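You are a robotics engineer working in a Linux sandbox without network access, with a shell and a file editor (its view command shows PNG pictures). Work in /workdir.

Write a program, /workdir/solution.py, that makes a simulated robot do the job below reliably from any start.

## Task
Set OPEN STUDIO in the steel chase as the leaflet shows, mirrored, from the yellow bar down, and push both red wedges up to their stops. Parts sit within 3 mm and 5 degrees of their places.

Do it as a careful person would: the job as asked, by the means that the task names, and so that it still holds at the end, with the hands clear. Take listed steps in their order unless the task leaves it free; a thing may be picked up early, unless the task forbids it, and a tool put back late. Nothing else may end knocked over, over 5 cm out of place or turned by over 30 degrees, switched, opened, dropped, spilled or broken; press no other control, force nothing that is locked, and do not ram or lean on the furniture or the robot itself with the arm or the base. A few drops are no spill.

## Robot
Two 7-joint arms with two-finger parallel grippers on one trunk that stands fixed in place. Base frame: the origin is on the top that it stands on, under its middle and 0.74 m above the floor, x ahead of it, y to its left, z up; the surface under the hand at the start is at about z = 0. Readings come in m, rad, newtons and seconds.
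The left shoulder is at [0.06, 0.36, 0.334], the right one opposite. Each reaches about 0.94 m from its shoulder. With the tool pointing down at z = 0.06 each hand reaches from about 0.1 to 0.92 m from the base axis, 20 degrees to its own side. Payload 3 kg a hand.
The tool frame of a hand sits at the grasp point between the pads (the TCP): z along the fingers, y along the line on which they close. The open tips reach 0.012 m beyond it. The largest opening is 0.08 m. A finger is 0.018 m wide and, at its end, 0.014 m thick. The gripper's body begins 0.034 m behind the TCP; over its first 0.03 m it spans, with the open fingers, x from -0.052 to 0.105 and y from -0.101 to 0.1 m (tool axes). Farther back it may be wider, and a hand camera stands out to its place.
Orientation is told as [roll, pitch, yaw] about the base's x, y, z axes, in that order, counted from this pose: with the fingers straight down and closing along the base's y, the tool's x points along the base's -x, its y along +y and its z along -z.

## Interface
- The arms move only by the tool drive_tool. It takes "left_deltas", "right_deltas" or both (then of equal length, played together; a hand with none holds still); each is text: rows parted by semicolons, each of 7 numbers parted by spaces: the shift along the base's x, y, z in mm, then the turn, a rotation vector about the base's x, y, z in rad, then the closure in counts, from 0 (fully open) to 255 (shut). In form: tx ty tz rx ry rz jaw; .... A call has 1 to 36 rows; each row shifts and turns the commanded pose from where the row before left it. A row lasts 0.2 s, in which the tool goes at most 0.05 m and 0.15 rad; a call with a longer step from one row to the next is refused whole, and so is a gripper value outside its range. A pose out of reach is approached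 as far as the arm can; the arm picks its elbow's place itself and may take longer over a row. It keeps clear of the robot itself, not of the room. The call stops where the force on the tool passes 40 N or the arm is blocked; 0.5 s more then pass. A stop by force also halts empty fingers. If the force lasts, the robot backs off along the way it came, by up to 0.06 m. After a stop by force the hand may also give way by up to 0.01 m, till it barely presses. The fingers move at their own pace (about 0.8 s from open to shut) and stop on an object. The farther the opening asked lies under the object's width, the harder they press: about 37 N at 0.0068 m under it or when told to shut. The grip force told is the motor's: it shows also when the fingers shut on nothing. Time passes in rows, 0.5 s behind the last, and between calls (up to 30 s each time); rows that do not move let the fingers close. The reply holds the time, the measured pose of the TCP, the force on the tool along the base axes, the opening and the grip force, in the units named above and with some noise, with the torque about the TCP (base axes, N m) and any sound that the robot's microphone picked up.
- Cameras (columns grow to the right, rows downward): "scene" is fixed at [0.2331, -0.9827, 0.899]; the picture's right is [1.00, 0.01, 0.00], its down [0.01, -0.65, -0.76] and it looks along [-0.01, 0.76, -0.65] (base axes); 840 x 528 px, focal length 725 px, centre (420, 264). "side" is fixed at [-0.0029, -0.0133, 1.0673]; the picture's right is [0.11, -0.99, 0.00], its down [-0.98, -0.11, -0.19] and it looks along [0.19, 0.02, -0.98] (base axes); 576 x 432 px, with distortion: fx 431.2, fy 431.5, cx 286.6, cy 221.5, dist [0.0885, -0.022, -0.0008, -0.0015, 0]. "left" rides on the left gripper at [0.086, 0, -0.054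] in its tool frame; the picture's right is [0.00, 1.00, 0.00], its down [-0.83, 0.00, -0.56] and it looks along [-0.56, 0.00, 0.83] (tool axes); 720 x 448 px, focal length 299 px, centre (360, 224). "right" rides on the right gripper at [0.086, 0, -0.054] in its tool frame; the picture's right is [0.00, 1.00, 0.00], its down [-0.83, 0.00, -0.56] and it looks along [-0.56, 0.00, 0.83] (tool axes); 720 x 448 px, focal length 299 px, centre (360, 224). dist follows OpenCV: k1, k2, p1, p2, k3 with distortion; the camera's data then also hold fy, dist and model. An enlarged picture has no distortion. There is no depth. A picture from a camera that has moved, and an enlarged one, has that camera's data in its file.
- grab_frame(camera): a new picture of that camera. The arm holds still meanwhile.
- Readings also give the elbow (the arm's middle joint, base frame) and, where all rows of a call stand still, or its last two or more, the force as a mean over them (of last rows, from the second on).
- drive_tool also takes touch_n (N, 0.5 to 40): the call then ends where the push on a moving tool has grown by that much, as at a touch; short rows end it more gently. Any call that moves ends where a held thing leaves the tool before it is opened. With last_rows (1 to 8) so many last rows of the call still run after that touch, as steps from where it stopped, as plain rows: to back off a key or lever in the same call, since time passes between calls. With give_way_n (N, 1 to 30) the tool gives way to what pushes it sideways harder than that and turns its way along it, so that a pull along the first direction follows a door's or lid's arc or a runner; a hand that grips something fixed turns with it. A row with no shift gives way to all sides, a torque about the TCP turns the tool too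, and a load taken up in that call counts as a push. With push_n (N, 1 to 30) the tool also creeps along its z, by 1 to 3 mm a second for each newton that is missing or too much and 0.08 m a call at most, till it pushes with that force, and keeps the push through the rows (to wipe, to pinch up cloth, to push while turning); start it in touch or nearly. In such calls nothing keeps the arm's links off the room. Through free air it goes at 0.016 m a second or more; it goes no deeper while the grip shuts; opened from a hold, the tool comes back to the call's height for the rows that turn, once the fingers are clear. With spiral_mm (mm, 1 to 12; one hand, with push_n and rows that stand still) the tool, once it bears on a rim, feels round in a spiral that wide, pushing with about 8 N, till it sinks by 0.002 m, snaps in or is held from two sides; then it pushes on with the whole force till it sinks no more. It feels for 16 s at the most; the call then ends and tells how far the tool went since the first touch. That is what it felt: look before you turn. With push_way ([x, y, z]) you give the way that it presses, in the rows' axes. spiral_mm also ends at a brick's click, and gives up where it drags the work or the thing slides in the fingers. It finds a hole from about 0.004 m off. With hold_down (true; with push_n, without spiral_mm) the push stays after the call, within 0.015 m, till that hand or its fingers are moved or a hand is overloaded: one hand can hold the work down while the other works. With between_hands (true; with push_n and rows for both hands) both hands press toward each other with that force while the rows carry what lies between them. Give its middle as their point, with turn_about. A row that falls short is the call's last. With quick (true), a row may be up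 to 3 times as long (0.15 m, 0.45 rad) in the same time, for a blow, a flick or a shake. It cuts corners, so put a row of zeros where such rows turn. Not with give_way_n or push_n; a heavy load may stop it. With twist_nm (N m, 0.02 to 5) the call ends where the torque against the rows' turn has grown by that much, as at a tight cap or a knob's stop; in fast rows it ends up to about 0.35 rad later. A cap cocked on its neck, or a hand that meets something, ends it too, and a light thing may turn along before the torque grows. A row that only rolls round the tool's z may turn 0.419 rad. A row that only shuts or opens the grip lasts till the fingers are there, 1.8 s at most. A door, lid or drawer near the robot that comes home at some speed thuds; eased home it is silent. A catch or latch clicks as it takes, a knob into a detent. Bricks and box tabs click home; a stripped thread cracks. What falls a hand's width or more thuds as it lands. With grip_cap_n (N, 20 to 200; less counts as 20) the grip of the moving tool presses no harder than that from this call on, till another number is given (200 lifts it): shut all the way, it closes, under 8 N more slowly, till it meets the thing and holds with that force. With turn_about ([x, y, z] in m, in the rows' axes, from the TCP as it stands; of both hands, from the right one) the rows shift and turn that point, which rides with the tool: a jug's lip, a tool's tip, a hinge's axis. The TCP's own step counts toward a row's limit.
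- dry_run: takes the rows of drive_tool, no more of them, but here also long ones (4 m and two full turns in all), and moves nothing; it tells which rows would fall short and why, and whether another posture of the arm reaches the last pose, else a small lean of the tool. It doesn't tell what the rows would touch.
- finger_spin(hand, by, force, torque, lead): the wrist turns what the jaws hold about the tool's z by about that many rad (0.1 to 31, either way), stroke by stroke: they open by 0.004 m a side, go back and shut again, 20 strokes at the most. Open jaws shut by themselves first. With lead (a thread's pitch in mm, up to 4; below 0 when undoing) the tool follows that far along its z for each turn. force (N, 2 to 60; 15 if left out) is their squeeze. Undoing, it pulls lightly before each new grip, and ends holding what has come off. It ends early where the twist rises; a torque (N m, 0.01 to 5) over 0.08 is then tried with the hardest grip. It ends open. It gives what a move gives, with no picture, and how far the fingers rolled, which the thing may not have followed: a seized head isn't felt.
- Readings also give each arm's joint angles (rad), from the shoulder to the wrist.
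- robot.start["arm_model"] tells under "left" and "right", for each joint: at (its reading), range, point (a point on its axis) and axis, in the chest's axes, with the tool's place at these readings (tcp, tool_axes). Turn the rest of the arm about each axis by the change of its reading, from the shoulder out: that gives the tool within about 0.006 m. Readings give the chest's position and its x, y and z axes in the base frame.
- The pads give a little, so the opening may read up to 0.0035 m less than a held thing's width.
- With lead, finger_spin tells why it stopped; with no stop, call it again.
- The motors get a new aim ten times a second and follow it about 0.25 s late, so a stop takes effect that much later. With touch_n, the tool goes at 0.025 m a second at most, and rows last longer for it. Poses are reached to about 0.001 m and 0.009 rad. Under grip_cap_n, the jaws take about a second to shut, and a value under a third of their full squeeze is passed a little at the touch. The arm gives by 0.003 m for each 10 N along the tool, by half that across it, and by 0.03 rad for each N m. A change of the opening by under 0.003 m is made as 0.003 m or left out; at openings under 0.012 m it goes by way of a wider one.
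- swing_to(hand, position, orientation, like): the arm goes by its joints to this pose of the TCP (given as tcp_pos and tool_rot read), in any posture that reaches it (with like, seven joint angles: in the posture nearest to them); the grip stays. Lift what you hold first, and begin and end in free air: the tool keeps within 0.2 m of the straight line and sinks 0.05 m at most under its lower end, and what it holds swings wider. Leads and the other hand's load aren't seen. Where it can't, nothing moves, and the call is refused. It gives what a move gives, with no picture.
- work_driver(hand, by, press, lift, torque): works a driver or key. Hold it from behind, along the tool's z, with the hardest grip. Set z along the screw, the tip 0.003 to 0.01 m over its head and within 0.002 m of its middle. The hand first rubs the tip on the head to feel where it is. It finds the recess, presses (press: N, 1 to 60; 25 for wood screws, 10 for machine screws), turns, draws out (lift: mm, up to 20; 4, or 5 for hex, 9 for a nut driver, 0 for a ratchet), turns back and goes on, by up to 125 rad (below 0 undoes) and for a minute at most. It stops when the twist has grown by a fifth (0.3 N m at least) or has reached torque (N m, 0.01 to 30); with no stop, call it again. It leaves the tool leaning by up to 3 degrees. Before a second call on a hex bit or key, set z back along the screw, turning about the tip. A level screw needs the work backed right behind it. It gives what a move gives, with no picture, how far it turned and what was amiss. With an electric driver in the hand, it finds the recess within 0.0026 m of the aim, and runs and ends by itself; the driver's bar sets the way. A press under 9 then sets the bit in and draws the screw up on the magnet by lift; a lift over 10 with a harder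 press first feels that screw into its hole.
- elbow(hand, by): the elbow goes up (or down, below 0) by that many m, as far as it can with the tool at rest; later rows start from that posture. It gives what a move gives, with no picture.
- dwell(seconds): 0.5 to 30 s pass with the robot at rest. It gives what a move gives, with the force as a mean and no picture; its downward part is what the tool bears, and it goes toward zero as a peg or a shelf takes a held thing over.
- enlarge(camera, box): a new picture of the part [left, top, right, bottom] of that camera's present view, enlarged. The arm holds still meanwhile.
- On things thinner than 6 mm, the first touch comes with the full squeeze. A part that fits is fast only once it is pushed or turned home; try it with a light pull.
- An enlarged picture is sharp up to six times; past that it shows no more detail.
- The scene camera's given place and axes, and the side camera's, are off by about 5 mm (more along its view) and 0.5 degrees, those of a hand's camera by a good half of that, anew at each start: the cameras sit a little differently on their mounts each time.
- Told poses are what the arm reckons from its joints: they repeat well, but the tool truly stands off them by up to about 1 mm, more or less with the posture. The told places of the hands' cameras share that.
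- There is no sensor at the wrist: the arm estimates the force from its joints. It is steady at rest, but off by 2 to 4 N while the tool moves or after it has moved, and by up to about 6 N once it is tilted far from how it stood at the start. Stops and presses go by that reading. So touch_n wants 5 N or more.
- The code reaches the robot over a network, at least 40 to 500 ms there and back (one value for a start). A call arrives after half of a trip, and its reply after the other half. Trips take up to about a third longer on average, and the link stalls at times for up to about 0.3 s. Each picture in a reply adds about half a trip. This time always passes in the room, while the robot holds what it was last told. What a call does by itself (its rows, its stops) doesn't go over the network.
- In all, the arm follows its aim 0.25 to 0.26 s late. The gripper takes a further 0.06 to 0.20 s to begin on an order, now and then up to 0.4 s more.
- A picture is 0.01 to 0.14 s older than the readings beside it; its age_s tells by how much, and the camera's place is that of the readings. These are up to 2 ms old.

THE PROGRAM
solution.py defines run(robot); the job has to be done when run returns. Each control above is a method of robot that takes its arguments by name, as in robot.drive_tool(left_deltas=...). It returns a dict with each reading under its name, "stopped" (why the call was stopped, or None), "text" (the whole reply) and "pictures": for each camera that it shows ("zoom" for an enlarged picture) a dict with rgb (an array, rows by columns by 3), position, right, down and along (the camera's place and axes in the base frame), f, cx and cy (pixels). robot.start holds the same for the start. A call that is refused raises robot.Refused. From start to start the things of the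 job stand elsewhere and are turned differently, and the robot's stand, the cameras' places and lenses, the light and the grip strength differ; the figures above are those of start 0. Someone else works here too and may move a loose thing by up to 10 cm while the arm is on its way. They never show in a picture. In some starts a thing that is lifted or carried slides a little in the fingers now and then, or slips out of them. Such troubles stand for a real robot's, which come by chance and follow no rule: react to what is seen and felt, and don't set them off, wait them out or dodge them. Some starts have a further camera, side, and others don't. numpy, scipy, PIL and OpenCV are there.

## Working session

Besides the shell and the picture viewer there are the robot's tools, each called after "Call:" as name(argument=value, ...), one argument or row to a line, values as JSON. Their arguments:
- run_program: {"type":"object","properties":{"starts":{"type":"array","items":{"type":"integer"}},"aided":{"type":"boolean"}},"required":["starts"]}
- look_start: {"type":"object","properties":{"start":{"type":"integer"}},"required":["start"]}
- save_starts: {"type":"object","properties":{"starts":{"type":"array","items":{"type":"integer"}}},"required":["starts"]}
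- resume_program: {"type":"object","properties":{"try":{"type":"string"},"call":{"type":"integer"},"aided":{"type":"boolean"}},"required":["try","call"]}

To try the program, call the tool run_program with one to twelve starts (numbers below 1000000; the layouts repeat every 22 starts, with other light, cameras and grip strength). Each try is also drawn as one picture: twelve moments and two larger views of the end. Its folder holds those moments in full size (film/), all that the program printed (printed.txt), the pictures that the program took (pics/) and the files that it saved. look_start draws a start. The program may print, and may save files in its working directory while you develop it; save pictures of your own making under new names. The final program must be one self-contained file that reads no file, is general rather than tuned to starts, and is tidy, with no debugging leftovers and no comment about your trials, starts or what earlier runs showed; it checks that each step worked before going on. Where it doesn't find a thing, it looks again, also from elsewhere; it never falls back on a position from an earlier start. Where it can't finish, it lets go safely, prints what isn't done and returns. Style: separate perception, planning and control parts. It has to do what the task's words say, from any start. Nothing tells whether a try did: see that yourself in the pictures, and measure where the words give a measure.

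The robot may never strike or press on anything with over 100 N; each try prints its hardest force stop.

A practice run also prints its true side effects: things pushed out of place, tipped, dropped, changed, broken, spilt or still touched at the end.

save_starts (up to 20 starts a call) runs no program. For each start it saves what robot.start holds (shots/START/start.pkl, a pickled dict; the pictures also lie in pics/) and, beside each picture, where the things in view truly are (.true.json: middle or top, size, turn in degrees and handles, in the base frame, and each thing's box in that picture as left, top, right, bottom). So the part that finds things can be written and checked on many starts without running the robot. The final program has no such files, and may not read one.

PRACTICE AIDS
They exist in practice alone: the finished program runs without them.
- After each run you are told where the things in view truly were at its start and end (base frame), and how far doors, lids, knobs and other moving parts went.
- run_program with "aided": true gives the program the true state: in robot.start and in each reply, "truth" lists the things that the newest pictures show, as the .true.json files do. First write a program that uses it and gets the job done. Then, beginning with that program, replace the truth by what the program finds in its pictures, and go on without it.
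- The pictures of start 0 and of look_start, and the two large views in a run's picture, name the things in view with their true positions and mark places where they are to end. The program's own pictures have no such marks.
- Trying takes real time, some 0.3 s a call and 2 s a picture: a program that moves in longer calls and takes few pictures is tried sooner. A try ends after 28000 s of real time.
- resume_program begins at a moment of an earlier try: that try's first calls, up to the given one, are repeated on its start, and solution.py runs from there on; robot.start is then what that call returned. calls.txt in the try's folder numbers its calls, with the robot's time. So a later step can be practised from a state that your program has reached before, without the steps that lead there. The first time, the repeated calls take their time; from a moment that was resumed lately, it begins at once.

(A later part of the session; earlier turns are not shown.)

```bash
cd /workdir && cat src/g_moves.py src/h_control.py
```

```text
# =====================================================================================
# Planning: where the hands stop to pick, lay, hand over, push and look.
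# =====================================================================================

PUSH_GAP, PUSH_OVERSHOOT = 3 * MM, 1.0 * MM


@dataclass(eq=False)
class Stop:
    """Where a hand works: its pose there, the way by which it comes and goes, and its posture when it hovers."""
    side: str
    tool: np.ndarray
    way: np.ndarray
    joints: np.ndarray
    cost: float

    @property
    def hover(self):
        return self.tool if self.way is None else retreat(self.tool, self.way)[1]

    @property
    def arm(self):
        return Arm(self.side, self.joints, PARKED)


@dataclass(eq=False)
class Move:
    """A part's way to a slot, to a place on the bench or to a meeting with the other hand."""
    part: Thing
    grasp: np.void
    pick: Stop
    put: Stop
    slot: Slot = None
    relay: "Move" = None
    detour: float = 0

    @property
    def cost(self):
        return self.grasp["cost"] + self.pick.cost + self.put.cost + self.detour + (self.relay.pick.cost if self.relay else 0)


def cheapest(options):
    return min((option for option in options if option and option.cost < math.inf), key=lambda option: option.cost, default=None)


class Planner:
    """Plans for the bench as it is known now.  Failures are stops at which the arm didn't get through."""

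    def __init__(self, bench, joints, failures):
        self.bench, self.failures = bench, failures
        self.arms = {side: Arm(side, joints[side], PARKED) for side in SIDES}

    def stop(self, side, tool, way, obstacles, arm=None):
        stop = Stop(side, tool, way, None, 0)
        stop.cost, stop.joints = (arm or self.arms[side]).visit([tool] if way is None else [stop.hover, tool], obstacles)
        stop.cost += 0.3 * (abs(self.arms[other(side)].joints - PARKED).max() > 0.2)
        stop.cost += 3 * sum(failure.side == side and np.less(apart(failure.tool, tool), (25 * MM, 18 * DEG)).all()
                             for failure in self.failures)
        return stop

    def picks(self, part, grasp, obstacles):
        """The stops at which either hand can take a part with a grasp."""
        stops = [self.stop(side, part.pose @ grasp["aim"], grasp["way"], obstacles) for side in SIDES]
        return [stop for stop in stops if stop.cost < math.inf]

    # Into the chase

    def slot_places(self, slot, obstacles):
        """A part's path into its slot, begun well inside the gap that there is; None if it doesn't fit."""
        chase, shifts = self.bench.chase.pose, np.arange(-6, 6.01, 0.1) * MM
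        entry, *others = [chase @ place for place in slot.path]
        for axis in (chase[:3, 1], chase[:3, 0]) if slot.kind in (STICK, WEDGE) else (chase[:3, 0], chase[:3, 1]):
            trials = shifted(np.tile(entry, (len(shifts), 1, 1)), shifts[:, None] * axis + 2 * MM * Z)
            free = shifts[obstacles.part_room(slot.kind, trials) > -0.6 * MM]
            if not len(free):
                return None
            margin = min(3 * MM, np.ptp(free) / 2)
            entry = shifted(entry, np.clip(0, free[0] + margin, free[-1] - margin) * axis)
        return [entry, *others]

    def setting(self, part, slot, most_tilt):
        """The best move of a part straight into its slot."""
        obstacles, moves = self.bench.obstacles(part), []
        places = self.slot_places(slot, obstacles)
        for symmetry in part.kind.symmetries if places else ():
            grasps = all_grasps(part.kind)
            grasps = grasps[tilt(part.pose @ grasps["hold"]) < 72 * DEG]
            grasps = settable(grasps, [place @ symmetry for place in places], obstacles, most_tilt)
            for grasp in best_of_each_turn(pickable(grasps, part, obstacles))[:8]:
                for pick in self.picks(part, grasp, obstacles):
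                    put = self.stop(pick.side, places[0] @ symmetry @ grasp["hold"], Z, obstacles, pick.arm)
                    moves.append(Move(part, grasp, pick, put, slot))
        return cheapest(moves)

    # Onto the bench

    def remoteness(self, places, near):
        """A cost for laying a part far from where it is now, or from the chase."""
        return sum(weight * np.linalg.norm(places[:, :2, 3] - point[:2], axis=1) for weight, point in ((0.7, near), (2, self.bench.chase.middle)))

    def open_places(self, kind, resting, near, obstacles, terrain):
        """A resting pose at all turns and spots where the part lies flat, free and handy; the nearest first."""
        spots = Plan((0.22, self.bench.slab.middle[1] - 0.46), (0.51, self.bench.slab.middle[1] + 0.47), 20 * MM).points(0)
        spots = shifted(np.tile(np.eye(4), (spots.size // 3, 1, 1)), spots.reshape(-1, 3))
        spots = spots[obstacles.room(carried(spots, [0.19 * Z]), 0.14) > 0]
        spots = spots[np.argsort(self.remoteness(spots, near))]
        reach = abs(apply(resting, kind.corners)[:, :2] @ rot(Z, heading(resting[:3, np.argmax(kind.size)]))[:2, :2]).max(0) + 27 * MM
        halo = lattice(-reach[0] / MM, reach[0] / MM, -reach[1] / MM, reach[1] / MM, 0, 0, 9)
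        for angle in np.arange(12) * 30 * DEG:
            heights = terrain.under(carried(spots @ turn(Z, angle + heading(resting[:3, np.argmax(kind.size)])), halo))
            flat = (np.ptp(heights, axis=1) < MM) & (heights[:, 0] < SLAB_TOP + MM)
            yield shifted(spots[flat] @ turn(Z, angle) @ resting, heights[flat, :1] * Z)

    def laying(self, arm, kind, grasp, resting, near, without=None):
        """The best stop at which an arm lays a part down in a resting pose."""
        obstacles, terrain, stops = self.bench.obstacles(without), Terrain(self.bench.things(without)), []
        for places in self.open_places(kind, resting, near, obstacles, terrain):
            places = places[np.unique(np.geomspace(1, len(places), 8).astype(int)) - 1] if len(places) else places
            ways, rooms = ways_out(obstacles, kind, places, grasp["hold"], np.full(len(places), grasp["width"] + RELEASE_SLACK))
            costs = 1.5 * crowding(rooms, 5 * MM) + self.remoteness(places, near) - 0.3
            for index in [index for index in np.argsort(costs) if rooms[index] > 1.5 * MM][:2]:
                stops.append(self.stop(arm.side, places[index] @ grasp["hold"], ways[index], obstacles, arm))
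                stops[-1].cost += costs[index]
        return cheapest(stops)

    def laying_load(self, side, load, width, near):
        """The best stop at which a hand lays down what it holds, face up if that can be done."""
        grasps = np.zeros(1, GRASP)
        grasps["hold"], grasps["width"] = inverse(load.pose), width
        for face in sorted(steady_faces(load.kind), key=lambda face: flips_needed(load.kind, face)):
            for grasp, resting in restings(load.kind, grasps, [face]):
                if stop := self.laying(self.arms[side], load.kind, grasp, resting, near):
                    return stop
        return None

    def relaying(self, part, grasps, faces, detour=0):
        """The best move of a part to an open place, where it then lies on one of some faces."""
        obstacles = self.bench.obstacles(part)
        starts = [(grasp, resting, pick) for grasp, resting in restings(part.kind, pickable(grasps, part, obstacles), faces)[:24]
                  for pick in self.picks(part, grasp, obstacles)]
        starts.sort(key=lambda start: start[0]["cost"] + start[2].cost)
        return cheapest(Move(part, grasp, pick, put, detour=detour) for grasp, resting, pick in starts[:4]
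                        if (put := self.laying(pick.arm, part.kind, grasp, resting, part.middle, part)))

    # From hand to hand

    def handover(self, part):
        """The best move of a long part by way of the other hand, which takes it by its far end and another face."""
        obstacles, grasps = self.bench.obstacles(part), all_grasps(part.kind)
        ends = grasps["hold"][:, 0, 3] * np.sign(grasps["hold"][:, 0, 0])
        grasps = grasps[(ends > 50 * MM) & (ends < 70 * MM)]
        takes = best_of_each_turn(grasps[(grasps["hold"][:, 2, 2] < -0.999) & (grasps["hold"][:, 2, 3] > 5 * MM)])
        moves = []
        for grasp in best_of_each_turn(pickable(grasps, part, obstacles))[:6]:
            for pick, take in itertools.product(self.picks(part, grasp, obstacles), takes):
                if grasp["hold"][0, 3] * take["hold"][0, 3] < 0:
                    moves += [self.meeting(part, grasp, pick, take, obstacles)]
        return cheapest(moves)

    def meeting(self, part, grasp, pick, take, obstacles):
        """A move to where both hands hold a long part, each leaning to its own side."""
        upward = unit(-grasp["hold"][:3, 2] - take["hold"][:3, 2]) * (0, 1, 1)
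        moves = []
        for angle, x in itertools.product(np.arange(12) * 30 * DEG, (0.3, 0.38)):
            place = pose([x, 0, 0.2], rot(Z, angle) @ np.array([X, np.cross(unit(upward), X), unit(upward)]))
            put = self.stop(pick.side, place @ grasp["hold"], None, obstacles, pick.arm)
            if put.cost < math.inf:
                taker, tool = Arm(other(pick.side), PARKED, put.joints), place @ take["hold"]
                relay = Move(part, take, self.stop(taker.side, tool, -tool[:3, 2], obstacles, taker), None)
                moves.append(Move(part, grasp, pick, put, relay=relay))
        return cheapest(moves)

    def fetching(self, part, slot, detours):
        """The next move that brings a part nearer to lying in its slot.

        A move that only shifts the part is a detour; these grow dearer with the number made before.
        """
        kind, grasps, flips = part.kind, all_grasps(part.kind), flips_needed(part.kind, part.pose)
        better = [face for face in steady_faces(kind) if flips_needed(kind, face) < flips]
        same, detour = [levelled(pose(rotation=part.pose[:3, :3]))], 1 + 2.5 * detours
        plans = (lambda: slot and not flips and self.setting(part, slot, 22 * DEG),
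                 lambda: flips and self.relaying(part, grasps, better),
                 lambda: flips and kind.size.max() > 0.14 and self.handover(part),
                 lambda: not flips and self.relaying(part, grasps, same, detour),
                 lambda: slot and self.setting(part, slot, 45 * DEG),
                 lambda: flips and self.relaying(part, grasps, same, detour),
                 lambda: self.relaying(part, np.concatenate([skewed(grasps, part, angle * DEG) for angle in (-24, -12, 12, 24)]), same, detour))
        moves = []
        for plan in plans:
            moves.append(plan() or None)
            if moves[-1] and moves[-1].cost < 4.5:
                return moves[-1]
        return cheapest(moves)

    # Pushing and looking

    def push(self, part, slot, axis):
        """The stop from which shut fingers push a part home along an axis of the chase, and the stroke from there."""
        way, goal = self.bench.chase.pose[:3, axis], self.bench.home(part, slot)
        obstacles, aside, options = self.bench.obstacles(part), np.cross(Z, way), []
        floor, top = (function(apply(part.pose, part.kind.body.corners)[:, 2]) for function in (min, max))
        heights = [floor + height for height in (3 * MM, WALL_HEIGHT + 2 * MM) if floor + height < top - 3.5 * MM]
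        for quarter in range(4):
            depth, breadth = ((9 * MM, FINGER_THICKNESS), (FINGER_THICKNESS, 9 * MM))[quarter % 2]
            trials = []
            for height, offset in itertools.product(heights, np.linspace(-0.4, 0.4, 9) * np.ptp(part.corners @ aside)):
                line = part.middle @ aside + offset
                rears = [(points @ way)[abs(points @ aside - frame[:3, 3] @ aside - offset) < breadth].min()
                         for frame in (part.pose, goal) for points in [apply(frame, part.kind.frame_points)]]
                start = pose(line * aside + (rears[0] - depth - PUSH_GAP) * way + (height + FINGER_TIP) * Z,
                             rot(Z, heading(way) + quarter * math.pi / 2) @ DOWN)
                stroke = (rears[1] - rears[0] + PUSH_GAP + PUSH_OVERSHOOT) * way
                room = obstacles.hand_room(np.array([shifted(start, shift) for shift in (HOVER * Z, 0, stroke / 2, stroke - 2.5 * MM * way)]), 0).min()
                trials.append((2 * crowding(room, 3 * MM) + 40 * abs(offset) + 25 * (height - floor), room, start, stroke))
            for cost, _, start, stroke in sorted((trial for trial in trials if trial[1] > MM), key=lambda trial: trial[0])[:1]:
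                for side in SIDES:
                    options.append((self.stop(side, start, Z, obstacles), stroke))
                    options[-1][0].cost += cost
        best = cheapest(stop for stop, _ in options)
        return next((option for option in options if option[0] is best), None)

    def outlook(self, target, azimuth, zenith, distance):
        """The best stop from which a camera looks at a point from about some direction."""
        obstacles, options = self.bench.obstacles(), []
        screens = [Thing(ROBOT_FEET), Thing(MAST), *self.bench.leaflets]
        for swerve, steeper, roll in itertools.product((0, -20, 20, -40, 40, -60, 60), (0, 14), (0, -45, 45, -90, 90)):
            rotation = rot(Z, azimuth + swerve * DEG) @ rot(Y, zenith - steeper * DEG) @ rot(Z, roll * DEG + math.pi / 2) @ np.diag([1, -1, -1])
            eye = target - distance * rotation[:, 2]
            tool = pose(eye, rotation) @ inverse(CAMERA_MOUNT)
            if not hidden(target[None], eye, screens):
                options.append((2 * (swerve * DEG) ** 2 + 3 * steeper * DEG + tilt(tool) ** 2, tool))
        costs, tools = map(np.array, zip(*options)) if options else (np.zeros(0), np.zeros((0, 4, 4)))
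        clear = (obstacles.hand_room(tools, WIDE_OPEN) > 15 * MM) & (ROBOT_GUARD.hand_room(tools, WIDE_OPEN) > 5 * MM)
        stops = []
        for index, side in itertools.product([index for index in np.argsort(costs) if clear[index]][:20], SIDES):
            stops.append(self.stop(side, tools[index], None, obstacles))
            stops[-1].cost += costs[index]
        return cheapest(stops)
# =====================================================================================
# Control: the robot's calls, each checked.
# =====================================================================================

FAST, EASY, GENTLE = 40 * MM, 4 * MM, 2 * MM
TOUCH = 7


class Trouble(Exception):
    """A step didn't go as planned."""


class Blocked(Trouble):
    """The hand met something."""


class OutOfReach(Trouble):
    """The arm didn't get to where it was sent."""


class Refused(OutOfReach):
    """The robot wouldn't begin a swing."""


class Hands:
    """The two hands.  Rows count from the commanded poses, which are kept as aims."""

    def __init__(self, robot):
        self.robot, self.state = robot, robot.start
        self.cameras = {side: Camera() for side in SIDES}
        self.jaws = {side: 0 for side in SIDES}
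        self.aims = {side: self.tool(side) for side in SIDES}

    def tool(self, side):
        return pose(self.state[f"{side}_tcp_pos"], Rotation.from_euler("xyz", self.state[f"{side}_tool_rot"]).as_matrix() @ DOWN)

    def joints(self):
        return {side: np.array(self.state[f"{side}_joint angles"]) for side in SIDES}

    def opening(self, side):
        return self.state[f"{side}_grip_width"]

    def holds(self, side, width):
        return width - 4.5 * MM < self.opening(side) < width + 2 * MM

    def send(self, steps, **options):
        """Play the steps that are given for each hand, unless the robot cuts them short."""
        for first in range(0, max(map(len, steps.values())), 36):
            rows = {f"{side}_deltas": ";".join(" ".join(f"{value:.5f}" for value in (*step[:3] / MM, *step[3:])) + f" {self.jaws[side]}"
                                                for step in side_steps[first:first + 36]) for side, side_steps in steps.items()}
            self.state = self.robot.drive_tool(**rows, **options)
            if self.state["stopped"]:
                return

    def check_arrival(self, side, goal, stopped):
        self.aims[side] = self.tool(side)
        if stopped:
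            raise Blocked(f"the {side} hand was stopped: {stopped.split(';')[0]}")
        distance, angle = apart(self.tool(side), goal)
        if distance > 4 * MM or angle > 3 * DEG:
            raise OutOfReach(f"the {side} hand stopped {distance / MM:.0f} mm and {angle / DEG:.0f} degrees short")
        self.aims[side] = goal

    def drive(self, side, *legs, touch=None):
        """Go straight from pose to pose; each leg is a goal and the length of the steps to it."""
        corners, steps = [self.aims[side], *[goal for goal, _ in legs]], []
        for start, (goal, length) in zip(corners, legs):
            distance, angle = apart(start, goal)
            count = max(1, math.ceil(distance / length), math.ceil(angle / 0.14))
            steps += [difference(start, goal) / count] * count
        self.send({side: steps}, **({"touch_n": touch} if touch else {}))
        try:
            self.check_arrival(side, corners[-1], self.state["stopped"])
        except Blocked:
            if touch:
                self.aims[side] = nearest_on_way(corners, self.tool(side)[:3, 3])
            raise

    def feel(self, side, leeway, *legs, touch=TOUCH):
        """Drive on until a touch.  It is a trouble if that comes early, and again at a second try."""
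        for last_try in (False, True):
            try:
                return self.drive(side, *legs, touch=touch)
            except Blocked:
                if apart(self.tool(side), legs[-1][0])[0] < leeway:
                    return None
                if last_try:
                    raise
                legs = legs[-1:]

    def drive_both(self, goals):
        spans = np.max([apart(self.aims[side], goal) for side, goal in goals.items()], 0)
        count = max(1, math.ceil(spans[0] / 0.048), math.ceil(spans[1] / 0.14))
        self.send({side: [difference(self.aims[side], goal) / count] * count for side, goal in goals.items()})
        self.aims = {side: self.tool(side) for side in SIDES}
        if self.state["stopped"]:
            raise Blocked(f"the hands were stopped: {self.state['stopped']}")

    def swing(self, side, tool, joints):
        angles = Rotation.from_matrix(tool[:3, :3] @ DOWN).as_euler("xyz")
        try:
            self.state = self.robot.swing_to(hand=side, position=tool[:3, 3].tolist(), orientation=angles.tolist(), like=joints.tolist())
        except self.robot.Refused as refusal:
            raise Refused(f"a swing of the {side} arm was refused: {refusal}") from None
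        self.check_arrival(side, tool, self.state["stopped"])

    def grip(self, side, opening):
        jaw = round(255 * (1 - min(opening / WIDE_OPEN, 1)))
        if jaw != self.jaws[side]:
            self.jaws[side] = jaw
            self.send({side: [np.zeros(6)]})

    def view(self, side, part=(0, 0, 1, 1)):
        """A picture from a hand's camera, or of a part of it (left, top, right and bottom, as shares)."""
        height, width = self.robot.start["pictures"][side]["rgb"].shape[:2]
        box = [round(share * size) for share, size in zip(part, (width, height) * 2)]
        picture = self.robot.enlarge(camera=side, box=box)["pictures"]["zoom"]
        return View(picture, self.cameras[side], self.tool(side)[:3, 3], self.opening(side))
```

```bash
cd /workdir && cat src/i_job.py
```

```text
# =====================================================================================
# The job: look, choose the next step from what is known, do it and look again.
# =====================================================================================

CLEAR_OF_FINGERS = (0.155, 0, 0.845, 0.69)
SNUG, TOLERABLE = np.array([1.8 * MM, 0.9 * MM, 2.5 * DEG]), np.array([4 * MM, 2.2 * MM, 4 * DEG])
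MOST_IDLE_STEPS, MOST_SEARCHES, MOST_PUSHES = 45, 6, 4


class Stuck(Exception):
    """There is no way to go on."""


def overhead(x, y, z, yaw, pitch):
    """The pose of a hand that has its camera at a place."""
    rotation = rot(Z, yaw) @ rot(Y, pitch) @ DOWN
    return pose((x, y, z) - rotation @ CAMERA_MOUNT[:3, 3], rotation)


@dataclass(eq=False)
class Load:
    """A part in a hand, with its pose in the tool's frame."""
    side: str
    part: Thing
    width: float


class Compositor:
    def __init__(self, robot):
        self.hands, self.slots = Hands(robot), forme()
        self.bench = self.load = self.unclear = None
        self.failures, self.pushes, self.detours = [], Counter(), Counter()
        self.searches, self.glances, self.checked = 0, 0, False

    @property
    def planner(self):
        return Planner(self.bench, self.hands.joints(), self.failures)

    # Getting about

    def arm(self, side):
        joints = self.hands.joints()
        return Arm(side, joints[side], joints[other(side)])

    def swing(self, side, tool, goal):
        """Bring a hand to a pose and posture on a way that is clear."""
        arm, load = self.arm(side), self.load.part if self.load and self.load.side == side else None
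        surroundings = self.bench.obstacles(), self.hands.opening(side), load
        if abs(goal - arm.joints) @ EFFORT < 0.1 and apart(self.hands.tool(side), tool)[0] < 0.1 \
                and arm.passes(np.linspace(arm.joints, goal, 12), *surroundings):
            return self.hands.drive(side, (tool, FAST))
        route = arm.route(goal, *surroundings)
        if not route:
            here = self.hands.tool(side)
            self.hands.drive(side, (shifted(here, max(0.0, 0.2 - here[2, 3]) * Z), FAST), (shifted(here, to_open_air(here)), FAST))
            route = self.arm(side).route(goal, *surroundings)
        if not route:
            raise OutOfReach(f"there is no clear way for the {side} hand")
        for via in route:
            end = tool if via is goal else arm.tools(via)[0]
            try:
                self.hands.swing(side, end, via)
            except Refused:
                way = arm.tools(np.linspace(self.hands.joints()[side], via, 12))
                self.hands.drive(side, *[(frame, FAST) for frame in (*way[1:-1], end)])

    def park(self, side):
        if abs(self.hands.joints()[side] - PARKED).max() > 0.2:
            self.swing(side, link_frames(side, PARKED)[-1, 0], PARKED)

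    def travel(self, stop, alone=True):
        if alone:
            self.park(other(stop.side))
        with self.noting_failure(stop):
            self.swing(stop.side, stop.hover, stop.joints)

    @contextlib.contextmanager
    def noting_failure(self, stop):
        try:
            yield
        except Trouble:
            self.failures.append(stop)
            raise

    @contextlib.contextmanager
    def visiting(self, stop):
        """Bring the hand near its stop, and back out to hover whatever happens there."""
        near, hover = retreat(stop.tool, stop.way)
        try:
            with self.noting_failure(stop):
                self.hands.drive(stop.side, (hover, FAST), (near, FAST))
                yield
        finally:
            here = self.hands.tool(stop.side)
            depth = np.clip((near[:3, 3] - here[:3, 3]) @ stop.way, 0, SIDESTEP)
            if here[2, 3] < hover[2, 3] - 5 * MM:
                out = shifted(here, depth * stop.way)
                self.hands.drive(stop.side, (shifted(here, min(depth, 10 * MM) * stop.way), 5 * MM), (out, FAST / 2),
                                 (shifted(out, (hover[2, 3] - out[2, 3]) * Z), FAST))

    # Looking

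    def scan(self):
        """Views of the whole bench, from both hands side by side."""
        for side in SIDES:
            if self.bench:
                self.park(side)
            self.hands.grip(side, WIDE_OPEN)
        views = []
        for number in range(4):
            x, pitch = ((0.42, 0.64), (0.29, 0.40))[(number + self.searches // 2) % 2]
            self.hands.drive_both({side: overhead(x, y - 0.13 * number, 0.46, 0, pitch) for side, y in zip(SIDES, (0.5, -0.02))})
            views += [self.hands.view(side, CLEAR_OF_FINGERS) for side in SIDES]
        return views

    def look(self, target, azimuth, zenith, distance, part=(0, 0, 1, 1)):
        """A list that holds a view of a point from about some direction, if a hand can get there."""
        for _ in range(3):
            with contextlib.suppress(Trouble):
                if stop := self.planner.outlook(target, azimuth, zenith, distance):
                    self.travel(stop)
                    self.hands.grip(stop.side, WIDE_OPEN)
                    return [self.hands.view(stop.side, part)]
        return []

    def calibrate(self, views):
        """Look at the chase from two sides with each hand, to learn how the cameras sit on their mounts."""
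        views = list(views)
        for side, sign in zip(SIDES, (1, -1)):
            for aside, yaw, pitch in ((0.1, -1.5, 0.1), (-0.03, 1.3, 0.3)):
                tool = overhead(*self.bench.chase.middle[:2] + (0, sign * aside), 0.26, sign * yaw, pitch)
                with contextlib.suppress(Trouble):
                    if stop := cheapest([self.planner.stop(side, tool, None, self.bench.obstacles())]):
                        self.travel(stop)
                        views.append(self.hands.view(side, CLEAR_OF_FINGERS))
        self.bench = Bench(find_chase(views) or self.bench.chase, views)

    def search(self):
        """Find what is missing: by turns from high above and from nearby, each time from another side."""
        self.searches += 1
        if self.searches > MOST_SEARCHES:
            raise Stuck("not everything was found")
        if self.bench and self.searches % 2 == 0:
            views = [view for y in self.bench.slab.middle[1] + np.array([0.36, 0.12, -0.12, -0.36])
                     for view in self.look(np.array([0.3, y, 0]), self.searches * 60 * DEG, 15 * DEG, 0.33)]
        else:
            views = self.scan()
        if not self.bench and (chase := find_chase(views)):
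            self.bench = Bench(chase, views)
            self.calibrate(views)
        if self.bench and views:
            self.bench.revise(views)

    def look_around(self):
        """After a trouble, see anew what lies near the place of it."""
        target, swerve = np.append(self.unclear[:2], SLAB_TOP), (0, 35, -35)[self.glances % 3]
        self.unclear, self.glances = None, self.glances + 1
        if views := [view for azimuth in (70, -70) for view in self.look(target, (azimuth + swerve) * DEG, 25 * DEG, 0.27)]:
            self.bench.revise(views)

    def inspect(self, part):
        """Read a part from two sides, since its face may not point up."""
        axis = part.pose[:3, 1] if abs(part.pose[2, 1]) < 0.7 else part.pose[:3, 0]
        views = [view for aside in (90 * DEG, -90 * DEG)
                 for view in self.look(part.middle, heading(axis) + aside, 42 * DEG, 0.17, (0.2, 0.2, 0.8, 0.8))]
        if views and not self.bench.refit(views, part, part.doubts or ALL_KINDS):
            self.unclear = part.middle
        part.doubts, part.inspected = (), True

    def check_chase(self, view, screens=(), latest=None, shifts=(0,)):
        """Measure the chase and the parts in it; the latest of them may lie at any of some shifts."""
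        if not self.bench.follow_chase([view], screens):
            raise Trouble("the chase isn't where it was")
        for part in filter(None, map(self.bench.seated, self.slots)):
            if not self.bench.follow([view], part, screens, shifts if part is latest else (0,)):
                raise Trouble(f"the {part.kind.name} in the chase isn't where it was")

    def check_grip(self):
        if not self.hands.holds(self.load.side, self.load.width):
            raise Trouble(f"the {self.load.part.kind.name} has slipped")

    def check_load(self, view):
        """Measure how the load sits in the hand, and tell where it is."""
        self.check_grip()
        part = find_in_hand(view, self.load.part)
        if not part:
            raise Trouble(f"the {self.load.part.kind.name} doesn't show in the hand")
        self.load.part = part
        return Thing(part.kind, view.tool @ part.pose)

    # Handling

    def pick(self, move):
        part, grasp, side = move.part, move.grasp, move.pick.side
        self.unclear = part.middle
        self.travel(move.pick)
        self.hands.grip(side, WIDE_OPEN)
        kind, before = part.kind, part.pose
        reading = self.bench.refit([self.hands.view(side)], part)
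        if not reading:
            raise Trouble(f"the {kind.name} isn't where it was")
        if kind.glyph and part.pose[2, 2] > 0.7 and not part.inspected and min(reading.legibility, reading.edges) < 0.6:
            part.doubts = ALL_KINDS
        stop, opening = replace(move.pick, tool=part.pose @ grasp["aim"]), grasp["width"] + grasp["slack"]
        if part.doubts or not np.less(apart(before, part.pose), (12 * MM, 10 * DEG)).all() \
                or self.bench.obstacles(part).hand_room(stop.tool[None], opening)[0] < 0.7 * MM:
            self.unclear = None
            return False
        self.hands.grip(side, opening)
        with self.visiting(stop):
            self.hands.feel(side, 2 * MM, (shifted(stop.tool, 8 * MM * stop.way), EASY), (stop.tool, GENTLE))
            self.hands.grip(side, 0)
            if not self.hands.holds(side, grasp["width"]):
                self.hands.grip(side, max(opening, self.hands.opening(side) + PICK_SLACK))
                raise Trouble(f"the {kind.name} wasn't gripped as planned")
            gripped = stop.tool @ inverse(grasp["hold"])
            self.bench.parts.remove(part)
            self.load = Load(side, Thing(kind, inverse(self.hands.tool(side)) @ gripped), grasp["width"])
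        return True

    def lower(self, stop, leeway, further=()):
        """Set the load down at a stop, move it through further poses of the tool, and let go of it."""
        side = stop.side
        with self.visiting(stop):
            self.hands.feel(side, leeway, (shifted(stop.tool, 27 * MM * stop.way), EASY), (stop.tool, GENTLE))
            for tool in further:
                self.hands.feel(side, leeway, (tool, 0.75 * GENTLE))
            self.check_grip()
            part = Thing(self.load.part.kind, self.hands.tool(side) @ self.load.part.pose)
            self.hands.grip(side, self.load.width + RELEASE_SLACK)
            part.pose = levelled(part.pose)
            ground = CHASE_FLOOR if self.bench.in_chase(part) else Terrain([self.bench.slab]).under(part.middle[None, None])[0, 0]
            part.pose = shifted(part.pose, (ground - part.corners[:, 2].min()) * Z)
            self.bench.parts.append(part)
            self.load = None
        return part

    def path_in(self, stop, slot):
        """Look at the load and the chase, and tell the poses of the tool that set the one into the other."""
        view = self.hands.view(stop.side)
        held = self.check_load(view)
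        self.check_chase(view, [held])
        obstacles = self.bench.obstacles()
        places = self.planner.slot_places(slot, obstacles)
        if not places:
            raise Trouble(f"there is no room for the {slot.kind.name}")
        tools = np.array([shifted(aligned(slot.kind, place, held.pose), 0.3 * MM * Z) @ inverse(self.load.part.pose) for place in places])
        if obstacles.hand_room(tools, self.load.width + RELEASE_SLACK).min() < 0 or apart(tools[0], stop.tool)[1] > 25 * DEG:
            raise Trouble(f"the {slot.kind.name} sits badly in the hand")
        return tools

    def set_in(self, stop, slot):
        """Carry the load to the chase and set it into its slot; where it catches, try a little to either side."""
        self.unclear = self.bench.chase.middle
        self.travel(stop)
        for aside in (0, -0.9 * MM, 0.9 * MM):
            first, *further = shifted(self.path_in(stop, slot), aside * self.bench.chase.pose[:3, int(slot.kind is WEDGE)])
            with contextlib.suppress(Blocked):
                part = self.lower(replace(stop, tool=first), 4 * MM, further)
                self.pushes[slot], self.failures = 0, []
                return self.check_chase(self.hands.view(stop.side), latest=part)
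        raise Trouble(f"the {slot.kind.name} doesn't go in")

    def lay_down(self, stop):
        """Carry the load to an open place and lay it there."""
        place, self.unclear = stop.tool @ self.load.part.pose, stop.tool[:3, 3]
        self.travel(stop)
        self.check_grip()
        with contextlib.suppress(Trouble):
            self.check_load(self.hands.view(stop.side))
        tool = place @ inverse(self.load.part.pose)
        if self.bench.obstacles().hand_room(tool[None], self.load.width + RELEASE_SLACK)[0] < 0.5 * MM:
            raise Trouble(f"the {self.load.part.kind.name} sits badly in the hand")
        part = self.lower(replace(stop, tool=shifted(tool, 0.3 * MM * Z)), 12 * MM)
        if not self.bench.refit([self.hands.view(stop.side)], part):
            raise Trouble(f"the {part.kind.name} isn't where it was laid")

    def hand_over(self, move):
        """Pass the load to the other hand."""
        giver, taker, grasp = move.put.side, move.relay.pick.side, move.relay.grasp
        self.travel(move.put)
        held = self.check_load(self.hands.view(giver))
        self.hands.grip(taker, grasp["width"] + 2 * PICK_SLACK)
        self.travel(move.relay.pick, alone=False)
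        tool = held.pose @ grasp["hold"]
        with self.visiting(replace(move.relay.pick, tool=tool)):
            self.hands.feel(taker, 2 * MM, (tool, GENTLE))
            self.hands.grip(taker, 0)
            if not self.hands.holds(taker, grasp["width"]):
                self.hands.grip(taker, WIDE_OPEN)
                raise Trouble(f"the {taker} hand didn't get the {held.kind.name}")
            self.load = Load(taker, Thing(held.kind, inverse(self.hands.tool(taker)) @ held.pose), grasp["width"])
            self.hands.grip(giver, WIDE_OPEN)
            self.hands.drive(giver, (self.hands.tool(giver) @ pose(-HOVER * Z), FAST / 2))

    def fetch(self, parts, slot):
        """Bring one of some parts a move nearer to its slot, or out of the chase if there is none."""
        move = cheapest(self.planner.fetching(part, slot, self.detours[part.kind]) for part in parts)
        if not move:
            raise Stuck(f"there is no way to take the {parts[0].kind.name}")
        if self.pick(move):
            self.detours[move.part.kind] += bool(move.detour)
            if move.relay:
                self.hand_over(move)
            elif move.slot:
                self.set_in(move.put, slot)
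            else:
                self.lay_down(move.put)
        self.unclear = None

    def put_aside(self):
        """Lay down what a hand still holds after a handover or a trouble."""
        load, unclear = self.load, self.unclear
        stop = self.planner.laying_load(load.side, load.part, load.width, self.hands.tool(load.side)[:3, 3])
        if not stop:
            raise Stuck(f"there is no place for the {load.part.kind.name}")
        self.lay_down(stop)
        self.unclear = unclear

    def let_go(self):
        """As a last resort, lower the load where it is until it touches, and open the hand."""
        side, tool = self.load.side, self.hands.tool(self.load.side)
        with contextlib.suppress(Trouble):
            self.hands.drive(side, (shifted(tool, -tool[2, 3] * Z), GENTLE), touch=TOUCH)
        self.hands.grip(side, self.load.width + RELEASE_SLACK)
        self.load = None
        self.hands.drive(side, (tool, FAST / 2))

    def push(self, part, slot, axis):
        """Push a part home along an axis of the chase; the stroke is measured from right above its start."""
        self.pushes[slot] += 1
        for measured in (False, True):
            if not (plan := self.planner.push(part, slot, axis)):
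                return
            (stop, stroke), self.unclear = plan, part.middle
            self.hands.grip(stop.side, 0)
            self.travel(stop)
            if not measured:
                self.check_chase(self.hands.view(stop.side))
                self.unclear = None
        way, goal, end = unit(stroke), self.bench.home(part, slot), shifted(stop.tool, stroke)
        with self.visiting(stop):
            self.hands.feel(stop.side, 1.5 * MM, (shifted(stop.tool, 8 * MM * Z), EASY), (stop.tool, GENTLE))
            with contextlib.suppress(Blocked):
                self.hands.feel(stop.side, 3 * MM, (shifted(end, -3 * MM * way), EASY), (end, MM), touch=TOUCH + 2)
            self.hands.drive(stop.side, (shifted(self.hands.tool(stop.side), -PUSH_GAP * way), EASY))
        run = (goal[:3, 3] - part.middle) @ way
        part.pose = pose(part.middle + run * way, goal[:3, :3])
        self.check_chase(self.hands.view(stop.side), latest=part, shifts=[-back * way for back in np.arange(0, abs(run) + 2 * MM, 2.5 * MM)])
        self.unclear = None

    # Deciding

    def shortfall(self, slot, part, tolerance):
        """The axis of the chase along which a seated part still has to be pushed, or None."""
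        x, y, _, _, _, angle = self.bench.offset(part, slot)
        if slot.kind is WEDGE:
            return 0 if -x > tolerance[1] else None
        if -y > tolerance[1] or abs(angle) > tolerance[2]:
            return 1
        return 0 if slot.packed and -x > tolerance[0] else None

    def seated(self):
        return [self.bench.seated(slot) for slot in self.slots] if self.bench else [None] * len(self.slots)

    def fill(self, slot):
        """Bring the part for an empty slot nearer to it, after clearing the chase of strays."""
        seated = self.seated()
        loose = [part for part in self.bench.parts if part not in seated]
        strays = [part for part in loose if self.bench.in_chase(part)]
        parts = [part for part in strays or loose if part.kind is slot.kind]
        if parts:
            self.fetch(parts, slot)
        elif strays:
            self.fetch(strays, None)
        else:
            self.search()

    def compose(self):
        """Work on the first slot that isn't in order; False if they all are."""
        seated = self.seated()
        for number, (slot, part) in enumerate(zip(self.slots, seated)):
            if not part:
                self.checked = False
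                self.fill(slot)
                return True
            fresh = self.pushes[slot] < 2 and not any(seated[number + 1:])
            axis = self.shortfall(slot, part, SNUG if fresh else TOLERABLE)
            if axis is not None and self.pushes[slot] < MOST_PUSHES:
                self.checked = False
                self.push(part, slot, axis)
                return True
        return False

    def step(self):
        """Do the next thing that needs doing; False when nothing is left."""
        if self.load and not self.hands.holds(self.load.side, self.load.width):
            self.unclear, self.load = self.hands.tool(self.load.side)[:3, 3], None
        if not self.bench:
            self.search()
        elif self.load:
            self.put_aside()
        elif self.unclear is not None:
            self.look_around()
        elif doubtful := self.bench.doubtful():
            self.inspect(doubtful[0])
        elif self.bench.missing() and self.searches < 2:
            self.search()
        else:
            self.searches *= bool(self.bench.missing())
            if not self.compose():
                if self.checked:
                    return False
                self.unclear, self.checked = self.bench.chase.middle, True
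        return True

    def work(self):
        most_seated = idle_steps = 0
        while idle_steps < MOST_IDLE_STEPS:
            try:
                if not self.step():
                    return
            except Trouble as trouble:
                print(f"Trouble: {trouble}; trying again.")
            count = sum(map(bool, self.seated()))
            most_seated, idle_steps = max(count, most_seated), 0 if count > most_seated else idle_steps + 1
        raise Stuck("the work doesn't get on")

    def finish(self):
        """Let go safely, take the hands clear and tell what isn't done."""
        for release in (self.put_aside, self.let_go):
            with contextlib.suppress(Trouble, Stuck):
                if self.load and self.hands.holds(self.load.side, self.load.width):
                    release()
        for side in SIDES if self.bench else ():
            with contextlib.suppress(Trouble):
                self.park(side)
        undone = [slot.kind.name for slot, part in zip(self.slots, self.seated())
                  if not part or self.shortfall(slot, part, TOLERABLE) is not None]
        print(f"Not in place: {', '.join(undone)}." if undone else "OPEN STUDIO is set and both wedges are at their stops.")


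def run(robot):
    compositor = Compositor(robot)
    try:
        compositor.work()
    except Stuck as reason:
        print(f"Giving up: {reason}.")
    compositor.finish()
```

```bash
cd /workdir && cat dev/tail.py dev/replay.py dev/t_inhand.py dev/t_pad.py dev/ed.py build.py; ls runs | tail -30
```

```text
# ---------------- development only: trace and record ----------------
import pickle as _pickle, time as _time, traceback as _tb
_LOG, _REC, _SNAP = [], [], []
_KINDS = {k.name: k for k in ALL_KINDS}
def _f(v, k=1000, n=1): return '[' + ' '.join(f'{x*k:.{n}f}' for x in np.ravel(v)) + ']'
def _say(*a): _LOG.append(f'{_now[0]:6.0f} c{len(_REC):<4d}' + ' '.join(map(str, a)))
_now, _TRUTH = [0], []
def _true(p):
    if not _TRUTH: return ''
    t = min(_TRUTH, key=lambda t: math.dist(t['centre'], p.middle))
    return f"| true {t['name'][:8]} {_f(p.middle - t['centre'], n=0)} t{t['tilt']}"
class _Rec:
    def __init__(self, robot): self.r, self.start, self.Refused = robot, robot.start, robot.Refused
    def __getattr__(self, name):
        def call(**kw):
            try: out = getattr(self.r, name)(**kw)
            except self.r.Refused as e:
                _REC.append((name, kw, str(e))); _say('REFUSED', name, str(e)[:200]); raise
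            keep = dict(out)
            if out.get('truth') and out.get('pictures'): _TRUTH[:] = out['truth']['things'] if isinstance(out['truth'], dict) else out['truth']
            if keep.get('pictures'):
                keep['pictures'] = {c: {**p, 'rgb': cv2.imencode('.png', p['rgb'])[1]} for c, p in keep['pictures'].items()}
            _REC.append((name, kw, keep)); _now[0] = out.get('time', _now[0])
            if out.get('stopped'): _say('   STOP', name, out['stopped'].replace('the force on the tool changed by as much as was asked', 'touch').split(';')[0], 'of', len(str(kw.get('left_deltas') or kw.get('right_deltas')).split(';')))
            return out
        return call
def _wrap(cls, name, before=None, after=None):
    old = getattr(cls, name)
    def new(self, *a, **k):
        if before: before(self, *a, **k)
        out = old(self, *a, **k)
        if after: after(self, out, *a, **k)
        return out
    setattr(cls, name, new)
def _offs(c):
    return ' '.join(f"{s.kind.name[:2]}{_f(c.bench.offset(p, s)[[0, 1]])}{c.bench.offset(p, s)[5]/DEG:.1f}" for s in c.slots if (p := c.bench.seated(s)))
def _snap(c):
    b = c.bench
    if b: _SNAP.append(dict(call=len(_REC), chase=b.chase.pose, slab=b.slab.pose, leaflets=[l.pose for l in b.leaflets],
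        parts=[(p.kind.name, p.pose, ([k.name for k in p.doubts], p.inspected)) for p in b.parts], cams={s: (m.error, m.grey, m.table) for s, m in c.hands.cameras.items()},
        load=c.load and (c.load.side, c.load.part.kind.name, c.load.part.pose, c.load.width), state={k: v for k, v in c.hands.state.items() if k not in ('pictures', 'truth')},
        jaws=dict(c.hands.jaws), aims=dict(c.hands.aims), unclear=c.unclear))
_C = []
_wrap(Hands, 'view', before=lambda h, *a, **k: _snap(_C[0]))
_wrap(Compositor, 'step', before=lambda c: (_snap(c), _SNAP and _SNAP[-1].update(step=True), _flush(False)))
_wrap(Compositor, 'search', after=lambda c, o: _say('SEARCH', c.bench and ' '.join(p.kind.name[:3] + '?' * bool(p.doubts) for p in c.bench.parts), *[_f(difference(np.eye(4), m.error)) for m in c.hands.cameras.values()]))
_wrap(Compositor, 'inspect', before=lambda c, p: _say('inspect', p.kind.name, _f(p.middle, n=0), _f(p.pose[:3, 2], 1)), after=lambda c, o, p: _say('   ->', p.kind.name, _f(p.middle, n=0), _f(p.pose[:3, 2], 1), p in c.bench.parts))
_wrap(Compositor, 'look_around', after=lambda c, o: _say('LOOKED missing:', [k.name for k in c.bench.missing()], [(p.kind.name[:3], _f(p.middle, n=0), _f(p.pose[:3, 2], 1)) for p in c.bench.parts if p.doubts or c.bench.in_chase(p) and p not in c.seated()], _offs(c) if c.checked else ''))
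_wrap(Compositor, 'pick', before=lambda c, m: _say('PICK', m.part.kind.name, _f(m.part.middle, n=0), m.pick.side, 'set' if m.slot else 'relay' if m.relay else 'lay', f"cost {m.cost:.1f} tilt {tilt(m.pick.tool)/DEG:.0f}/{tilt(m.put.tool)/DEG:.0f} w{m.grasp['width']*1000:.0f}", _f(m.grasp['hold'][:3, 3])),
      after=lambda c, o, m: _say('   picked' if o else '   REPLAN', f'{c.hands.opening(m.pick.side)*1000:.1f}'))
_wrap(Compositor, 'push', before=lambda c, p, s, a: _say('  push', p.kind.name[:3], 'xy'[a], _f(c.bench.offset(p, s)[:2]), f'{c.bench.offset(p, s)[5]/DEG:.1f}'),
      after=lambda c, o, p, s, a: _say('     ->', _f(c.bench.offset(p, s)[:2]), f'{c.bench.offset(p, s)[5]/DEG:.1f}', 'chase', _f(c.bench.chase.middle)))
_wrap(Bench, 'refit', after=lambda b, o, v, p, k=(): _say('   refit', p.kind.name[:3], o and f'e{o.edges:.2f} f{o.fill:.2f} l{o.legibility:.2f} lean {lean(p.pose)/DEG:.0f}', _f(p.middle - _was[0]), _true(p)), before=lambda b, v, p, k=(): _was.__setitem__(0, p.middle))
_was = [0]
_old_fih = find_in_hand
def find_in_hand(view, load):
    out = _old_fih(view, load)
    _say('   in hand', out and (_f(difference(load.pose, out.pose)[:3]) + _f(difference(load.pose, out.pose)[3:], 1 / DEG) + f' {agreement([view.within(view.tool)], out):.2f}'))
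    return out
_old_print = print
def print(*a):
    text = ' '.join(map(str, a)).replace('the force on the tool changed by as much as was asked', 'touch')
    _say('##', text); _PRINTS.append(text)
    if not text.startswith('Trouble') or len(_PRINTS) < 3: _old_print(f'{_now[0]:.0f}s', text[:110], f'({len(_PRINTS)})')
_PRINTS = []
def _flush(all=True):
    open('trace.txt', 'w').write('\n'.join(_LOG) + '\n')
    if all: _pickle.dump(dict(rec=_REC, snap=_SNAP, start=_START[0]), open('rec.pkl', 'wb'))
_START = []
def restore(c, s):
    b = c.bench = Bench.__new__(Bench)
    b.chase, b.slab, b.leaflets = Thing(CHASE, s['chase']), Thing(SLAB, s['slab']), [Thing(LEAFLET, l) for l in s['leaflets']]
    b.parts = [Thing(_KINDS[k], p, [_KINDS[x] for x in d[0]], d[1]) for k, p, d in s['parts']]
    for side, (e, g, t) in s['cams'].items(): c.hands.cameras[side] = Camera(e, g, t)
    c.load = s['load'] and Load(s['load'][0], Thing(_KINDS[s['load'][1]], s['load'][2]), s['load'][3])
    c.hands.state, c.hands.jaws, c.unclear, c.hands.aims = s['state'], dict(s['jaws']), s['unclear'], dict(s['aims'])
_old_init = Compositor.__init__
def _init(c, robot):
    _old_init(c, robot); _C[:] = [c]
    if _RESUME:
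        s = _pickle.loads(_RESUME); restore(c, s); c.searches = 0
        if not robot.start.get('pictures') or 'left' not in robot.start['pictures']: robot.start = {**robot.start, 'pictures': {k: {'rgb': np.zeros((448, 720, 3), np.uint8)} for k in SIDES}}
Compositor.__init__ = _init
_old_run = run
def run(robot):
    _START.append({k: v for k, v in robot.start.items() if k != 'truth'})
    try: _old_run(_Rec(robot))
    except Exception:
        _say(_tb.format_exc()); _old_print(_tb.format_exc()[-900:])
    finally:
        if _C and _C[0].bench: _snap(_C[0]); _say('END', _offs(_C[0]), 'chase', _f(_C[0].bench.chase.middle))
        _flush()
import sys; sys.path.insert(0,'/workdir/dev')
from data import *
import types
KINDS={k.name:k for k in ALL_KINDS}
def load(run):
    R=pickle.load(open(glob.glob(f'/workdir/runs/{run}/rec.pkl')[0],'rb'))
    for n,kw,o in R['rec']:
        if isinstance(o,dict) and o.get('pictures'):
            for p in o['pictures'].values(): p['rgb']=cv2.imdecode(p['rgb'],1)
    return R
def at(R,call,after=False):
    """compositor as it was just before (or, after=True, at the next snapshot after) the call of this index"""
    s=[s for s in R['snap'] if s['call']>call][0] if after else ([s for s in R['snap'] if s['call']<=call] or R['snap'][:1])[-1]
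    c=Compositor(types.SimpleNamespace(start=R['start'])); b=c.bench=Bench.__new__(Bench)
    b.chase,b.slab,b.leaflets=Thing(CHASE,s['chase']),Thing(SLAB,s['slab']),[Thing(LEAFLET,l) for l in s['leaflets']]
    b.parts=[Thing(KINDS[k],p,[KINDS[x] for x in d[0]],d[1]) for k,p,d in s['parts']]
    for side,(e,g,t) in s['cams'].items(): c.hands.cameras[side]=Camera(e,g,t)
    c.load=s['load'] and Load(s['load'][0],Thing(KINDS[s['load'][1]],s['load'][2]),s['load'][3])
    c.hands.state,c.hands.jaws,c.unclear=s['state'],dict(s['jaws']),s['unclear']
    return c
def pics(R): return [i for i,(n,kw,o) in enumerate(R['rec']) if n=='enlarge']
def view(R,i,c):
    n,kw,o=R['rec'][i]; side=kw['camera']; h=Hands(types.SimpleNamespace(start=R['start']))
    h.state=next((x[2] for x in R['rec'][i::-1] if isinstance(x[2],dict) and 'time' in x[2] and f'{side}_tcp_pos' in x[2]),R['start'])
    v=View(o['pictures']['zoom'],c.hands.cameras[side],h.tool(side)[:3,3],h.opening(side)); v.rgb=o['pictures']['zoom']['rgb']; v.side=side
    return v
def overlay(R,i,k=1.0):
    c=at(R,i,True); v=view(R,i,c); T=c.bench.parts+[c.bench.chase]; c0=at(R,i)
    if c0.load: T.append(Thing(c0.load.part.kind,v.tool@(c.load or c0.load).part.pose))
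    im=draw(v,T,k,screens=T); cv2.putText(im,str(i),(4,18),0,0.6,(0,0,255),2); return im
if __name__=='__main__':
    R=load(sys.argv[1]); P=pics(R)
    sel=[max(p for p in P if p<=int(a)) for a in sys.argv[2:]]
    if sel: mont([overlay(R,i,1.0 if len(sel)>1 else 2) for i in sel],'/workdir/pics/a.png',2 if len(sel)>1 else 1)
    else: print(P)
import sys; sys.path.insert(0,'/workdir/dev')
from replay import *
rows=[]
for run in sys.argv[1:]:
    R=load(run)
    for i in pics(R):
        c=at(R,i)
        if not c.load or not R['rec'][i][2].get('truth'): continue
        v=view(R,i,c); T=R['rec'][i][2]['truth']; T=T['things'] if isinstance(T,dict) else T
        if v.side!=c.load.side: continue
        p0=v.tool@c.load.part.pose; t=min(T,key=lambda t:math.dist(t['centre'],p0[:3,3]))
        g=find_in_hand(v,c.load.part)
        if g is None: print(run,i,'none'); continue
        p1=v.tool@g.pose; Rt=v.tool[:3,:3]
        e0,e1=((p[:3,3]-t['centre'])@Rt*1000 for p in (p0,p1)); rows.append((e0,e1))
        if max(abs(e0).max(),abs(e1).max())>1.7: print(run[4:],i,g.kind.name[:3],v.side[0],'prior',e0.round(1),'fit',e1.round(1),'tilt',t['tilt'],round(np.degrees(np.arccos(abs(p1[2,2]))),1),f'{agreement([v.within(v.tool)],g):.2f}')
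r=np.array(rows); print(len(r),'mean',r.mean(0).round(2).tolist(),'sd',r.std(0).round(2).tolist())
import sys; sys.path.insert(0,'/workdir/dev')
from t_detect import *
def pad(a=8.75,t=12,r=-6.6,b=8.3,c=7.3):
    # in finger frame of FINGER_SHAPE: axes (tool y outward, tool z, tool x)
    P=lambda x,y,z: np.array([y,z,x])*MM
    return [(P(a,2.5,t),P(a,7,t)),(P(-a,1,r),P(-a,6.5,r)),(P(a,b,r+2),P(a,b,t-2)),(P(a-1,c,r),P(1-a,c,r))]
def measure(v,opening,reach=3):
    out=[]
    for sgn in (1,-1):
        row=[]
        for s,e in pad():
            f=lambda p: np.array([p[2],sgn*(p[0]+opening/2),p[1]])
            k=Fixture('p',[],[(f(s),f(e),Z,Z)]); k.edges=Edges(plain([(f(s),f(e),Z,Z)]),0.5*MM)
            tr=trace(v,Thing(k,v.tool),np.arange(len(k.edges.points)),reach*MM)
            m=-tr.misfit()[:,None]*tr.across/MM
            row.append(np.median(m,0))
        out.append(row)
    return np.array(out)
def one(n):
    S,b=bench_of(n); st=pickle.load(open(f'/workdir/shots/{n}/start.pkl','rb')); res=[]
    for side in SIDES:
        p=st['pictures'][side]; cam=next(v.camera for v in S if v.hand==side)
        if 'dist' in p and np.any(p['dist']): print('dist',n,side,p['dist']); continue
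        v=View(p,cam,np.array(st[side+'_tcp_pos']),st[side+'_grip_width'])
        m=measure(v,st[side+'_grip_width'],2.5)
        F=inverse(cam.error)@inverse(CAMERA_MOUNT); 
        res.append((m,(apply(F,[0,0,0])-apply(inverse(CAMERA_MOUNT),[0,0,0]))*1000))
    return res
if __name__=='__main__':
    import multiprocessing as mp
    with mp.Pool(2) as p: R=sum(p.map(one,range(22)),[])
    pickle.dump(R,open('/tmp/pad.pkl','wb'))
    M=np.array([r[0] for r in R]); D=np.array([r[1] for r in R])
    print('median',np.median(M,0).round(2).tolist()); print('mad',(1.48*np.median(abs(M-np.median(M,0)),0)).round(2).tolist())
    print('calibration shift of tcp in camera axes: mean',D.mean(0),'sd',D.std(0),len(D))
def edit(path,*pairs):
    p='/workdir/'+(path if '/' in path else 'src/'+path); s=open(p).read()
    for a,b in pairs:
        assert s.count(a)==1,(path,a,s.count(a))
        s=s.replace(a,b)
    open(p,'w').write(s)
def between(path,start,end,new):
    """replace from the text start up to (not including) the text end"""
    p='/workdir/'+(path if '/' in path else 'src/'+path); s=open(p).read()
    assert s.count(start)==1,(path,start,s.count(start))
    i=s.index(start); j=s.index(end,i+1) if end else len(s)
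    open(p,'w').write(s[:i]+new+s[j:])
"""python3 build.py [final | dev [NAME=VALUE ...] | resume RUN CALL]"""
import glob,sys,pickle
src='\n\n'.join(open(f).read().strip('\n')+'\n' for f in sorted(glob.glob('/workdir/src/*.py')))
if sys.argv[1:2]!=['final']:
    blob=None
    if sys.argv[1:2]==['resume']:
        R=pickle.load(open(glob.glob(f'/workdir/runs/{sys.argv[2]}*/rec.pkl')[0],'rb'))
        s=[s for s in R['snap'] if s.get('step') and s['call']<=int(sys.argv[3])][-1]; blob=pickle.dumps(s); print('resume at call',s['call'])
    src+=open('/workdir/dev/tail.py').read()+f'\n_RESUME = {blob!r}\n'+''.join(a+'\n' for a in sys.argv[2:] if '=' in a)
open('/workdir/solution.py','w').write(src)
compile(src,'solution.py','exec'); print(len(src.splitlines()),'lines')
010_start12
010_start13
010_start14
010_start15
010_start16
010_start17
010_start18
010_start19
010_start20
010_start21
011_start10
011_start13
011_start18
011_start21
011_start4
012_start10
012_start13
012_start18
012_start21
013_start1
014_start0
014_start13
015_start0
015_start13
015_start2
015_start5
016_start22
016_start24
016_start25
016_start27
```

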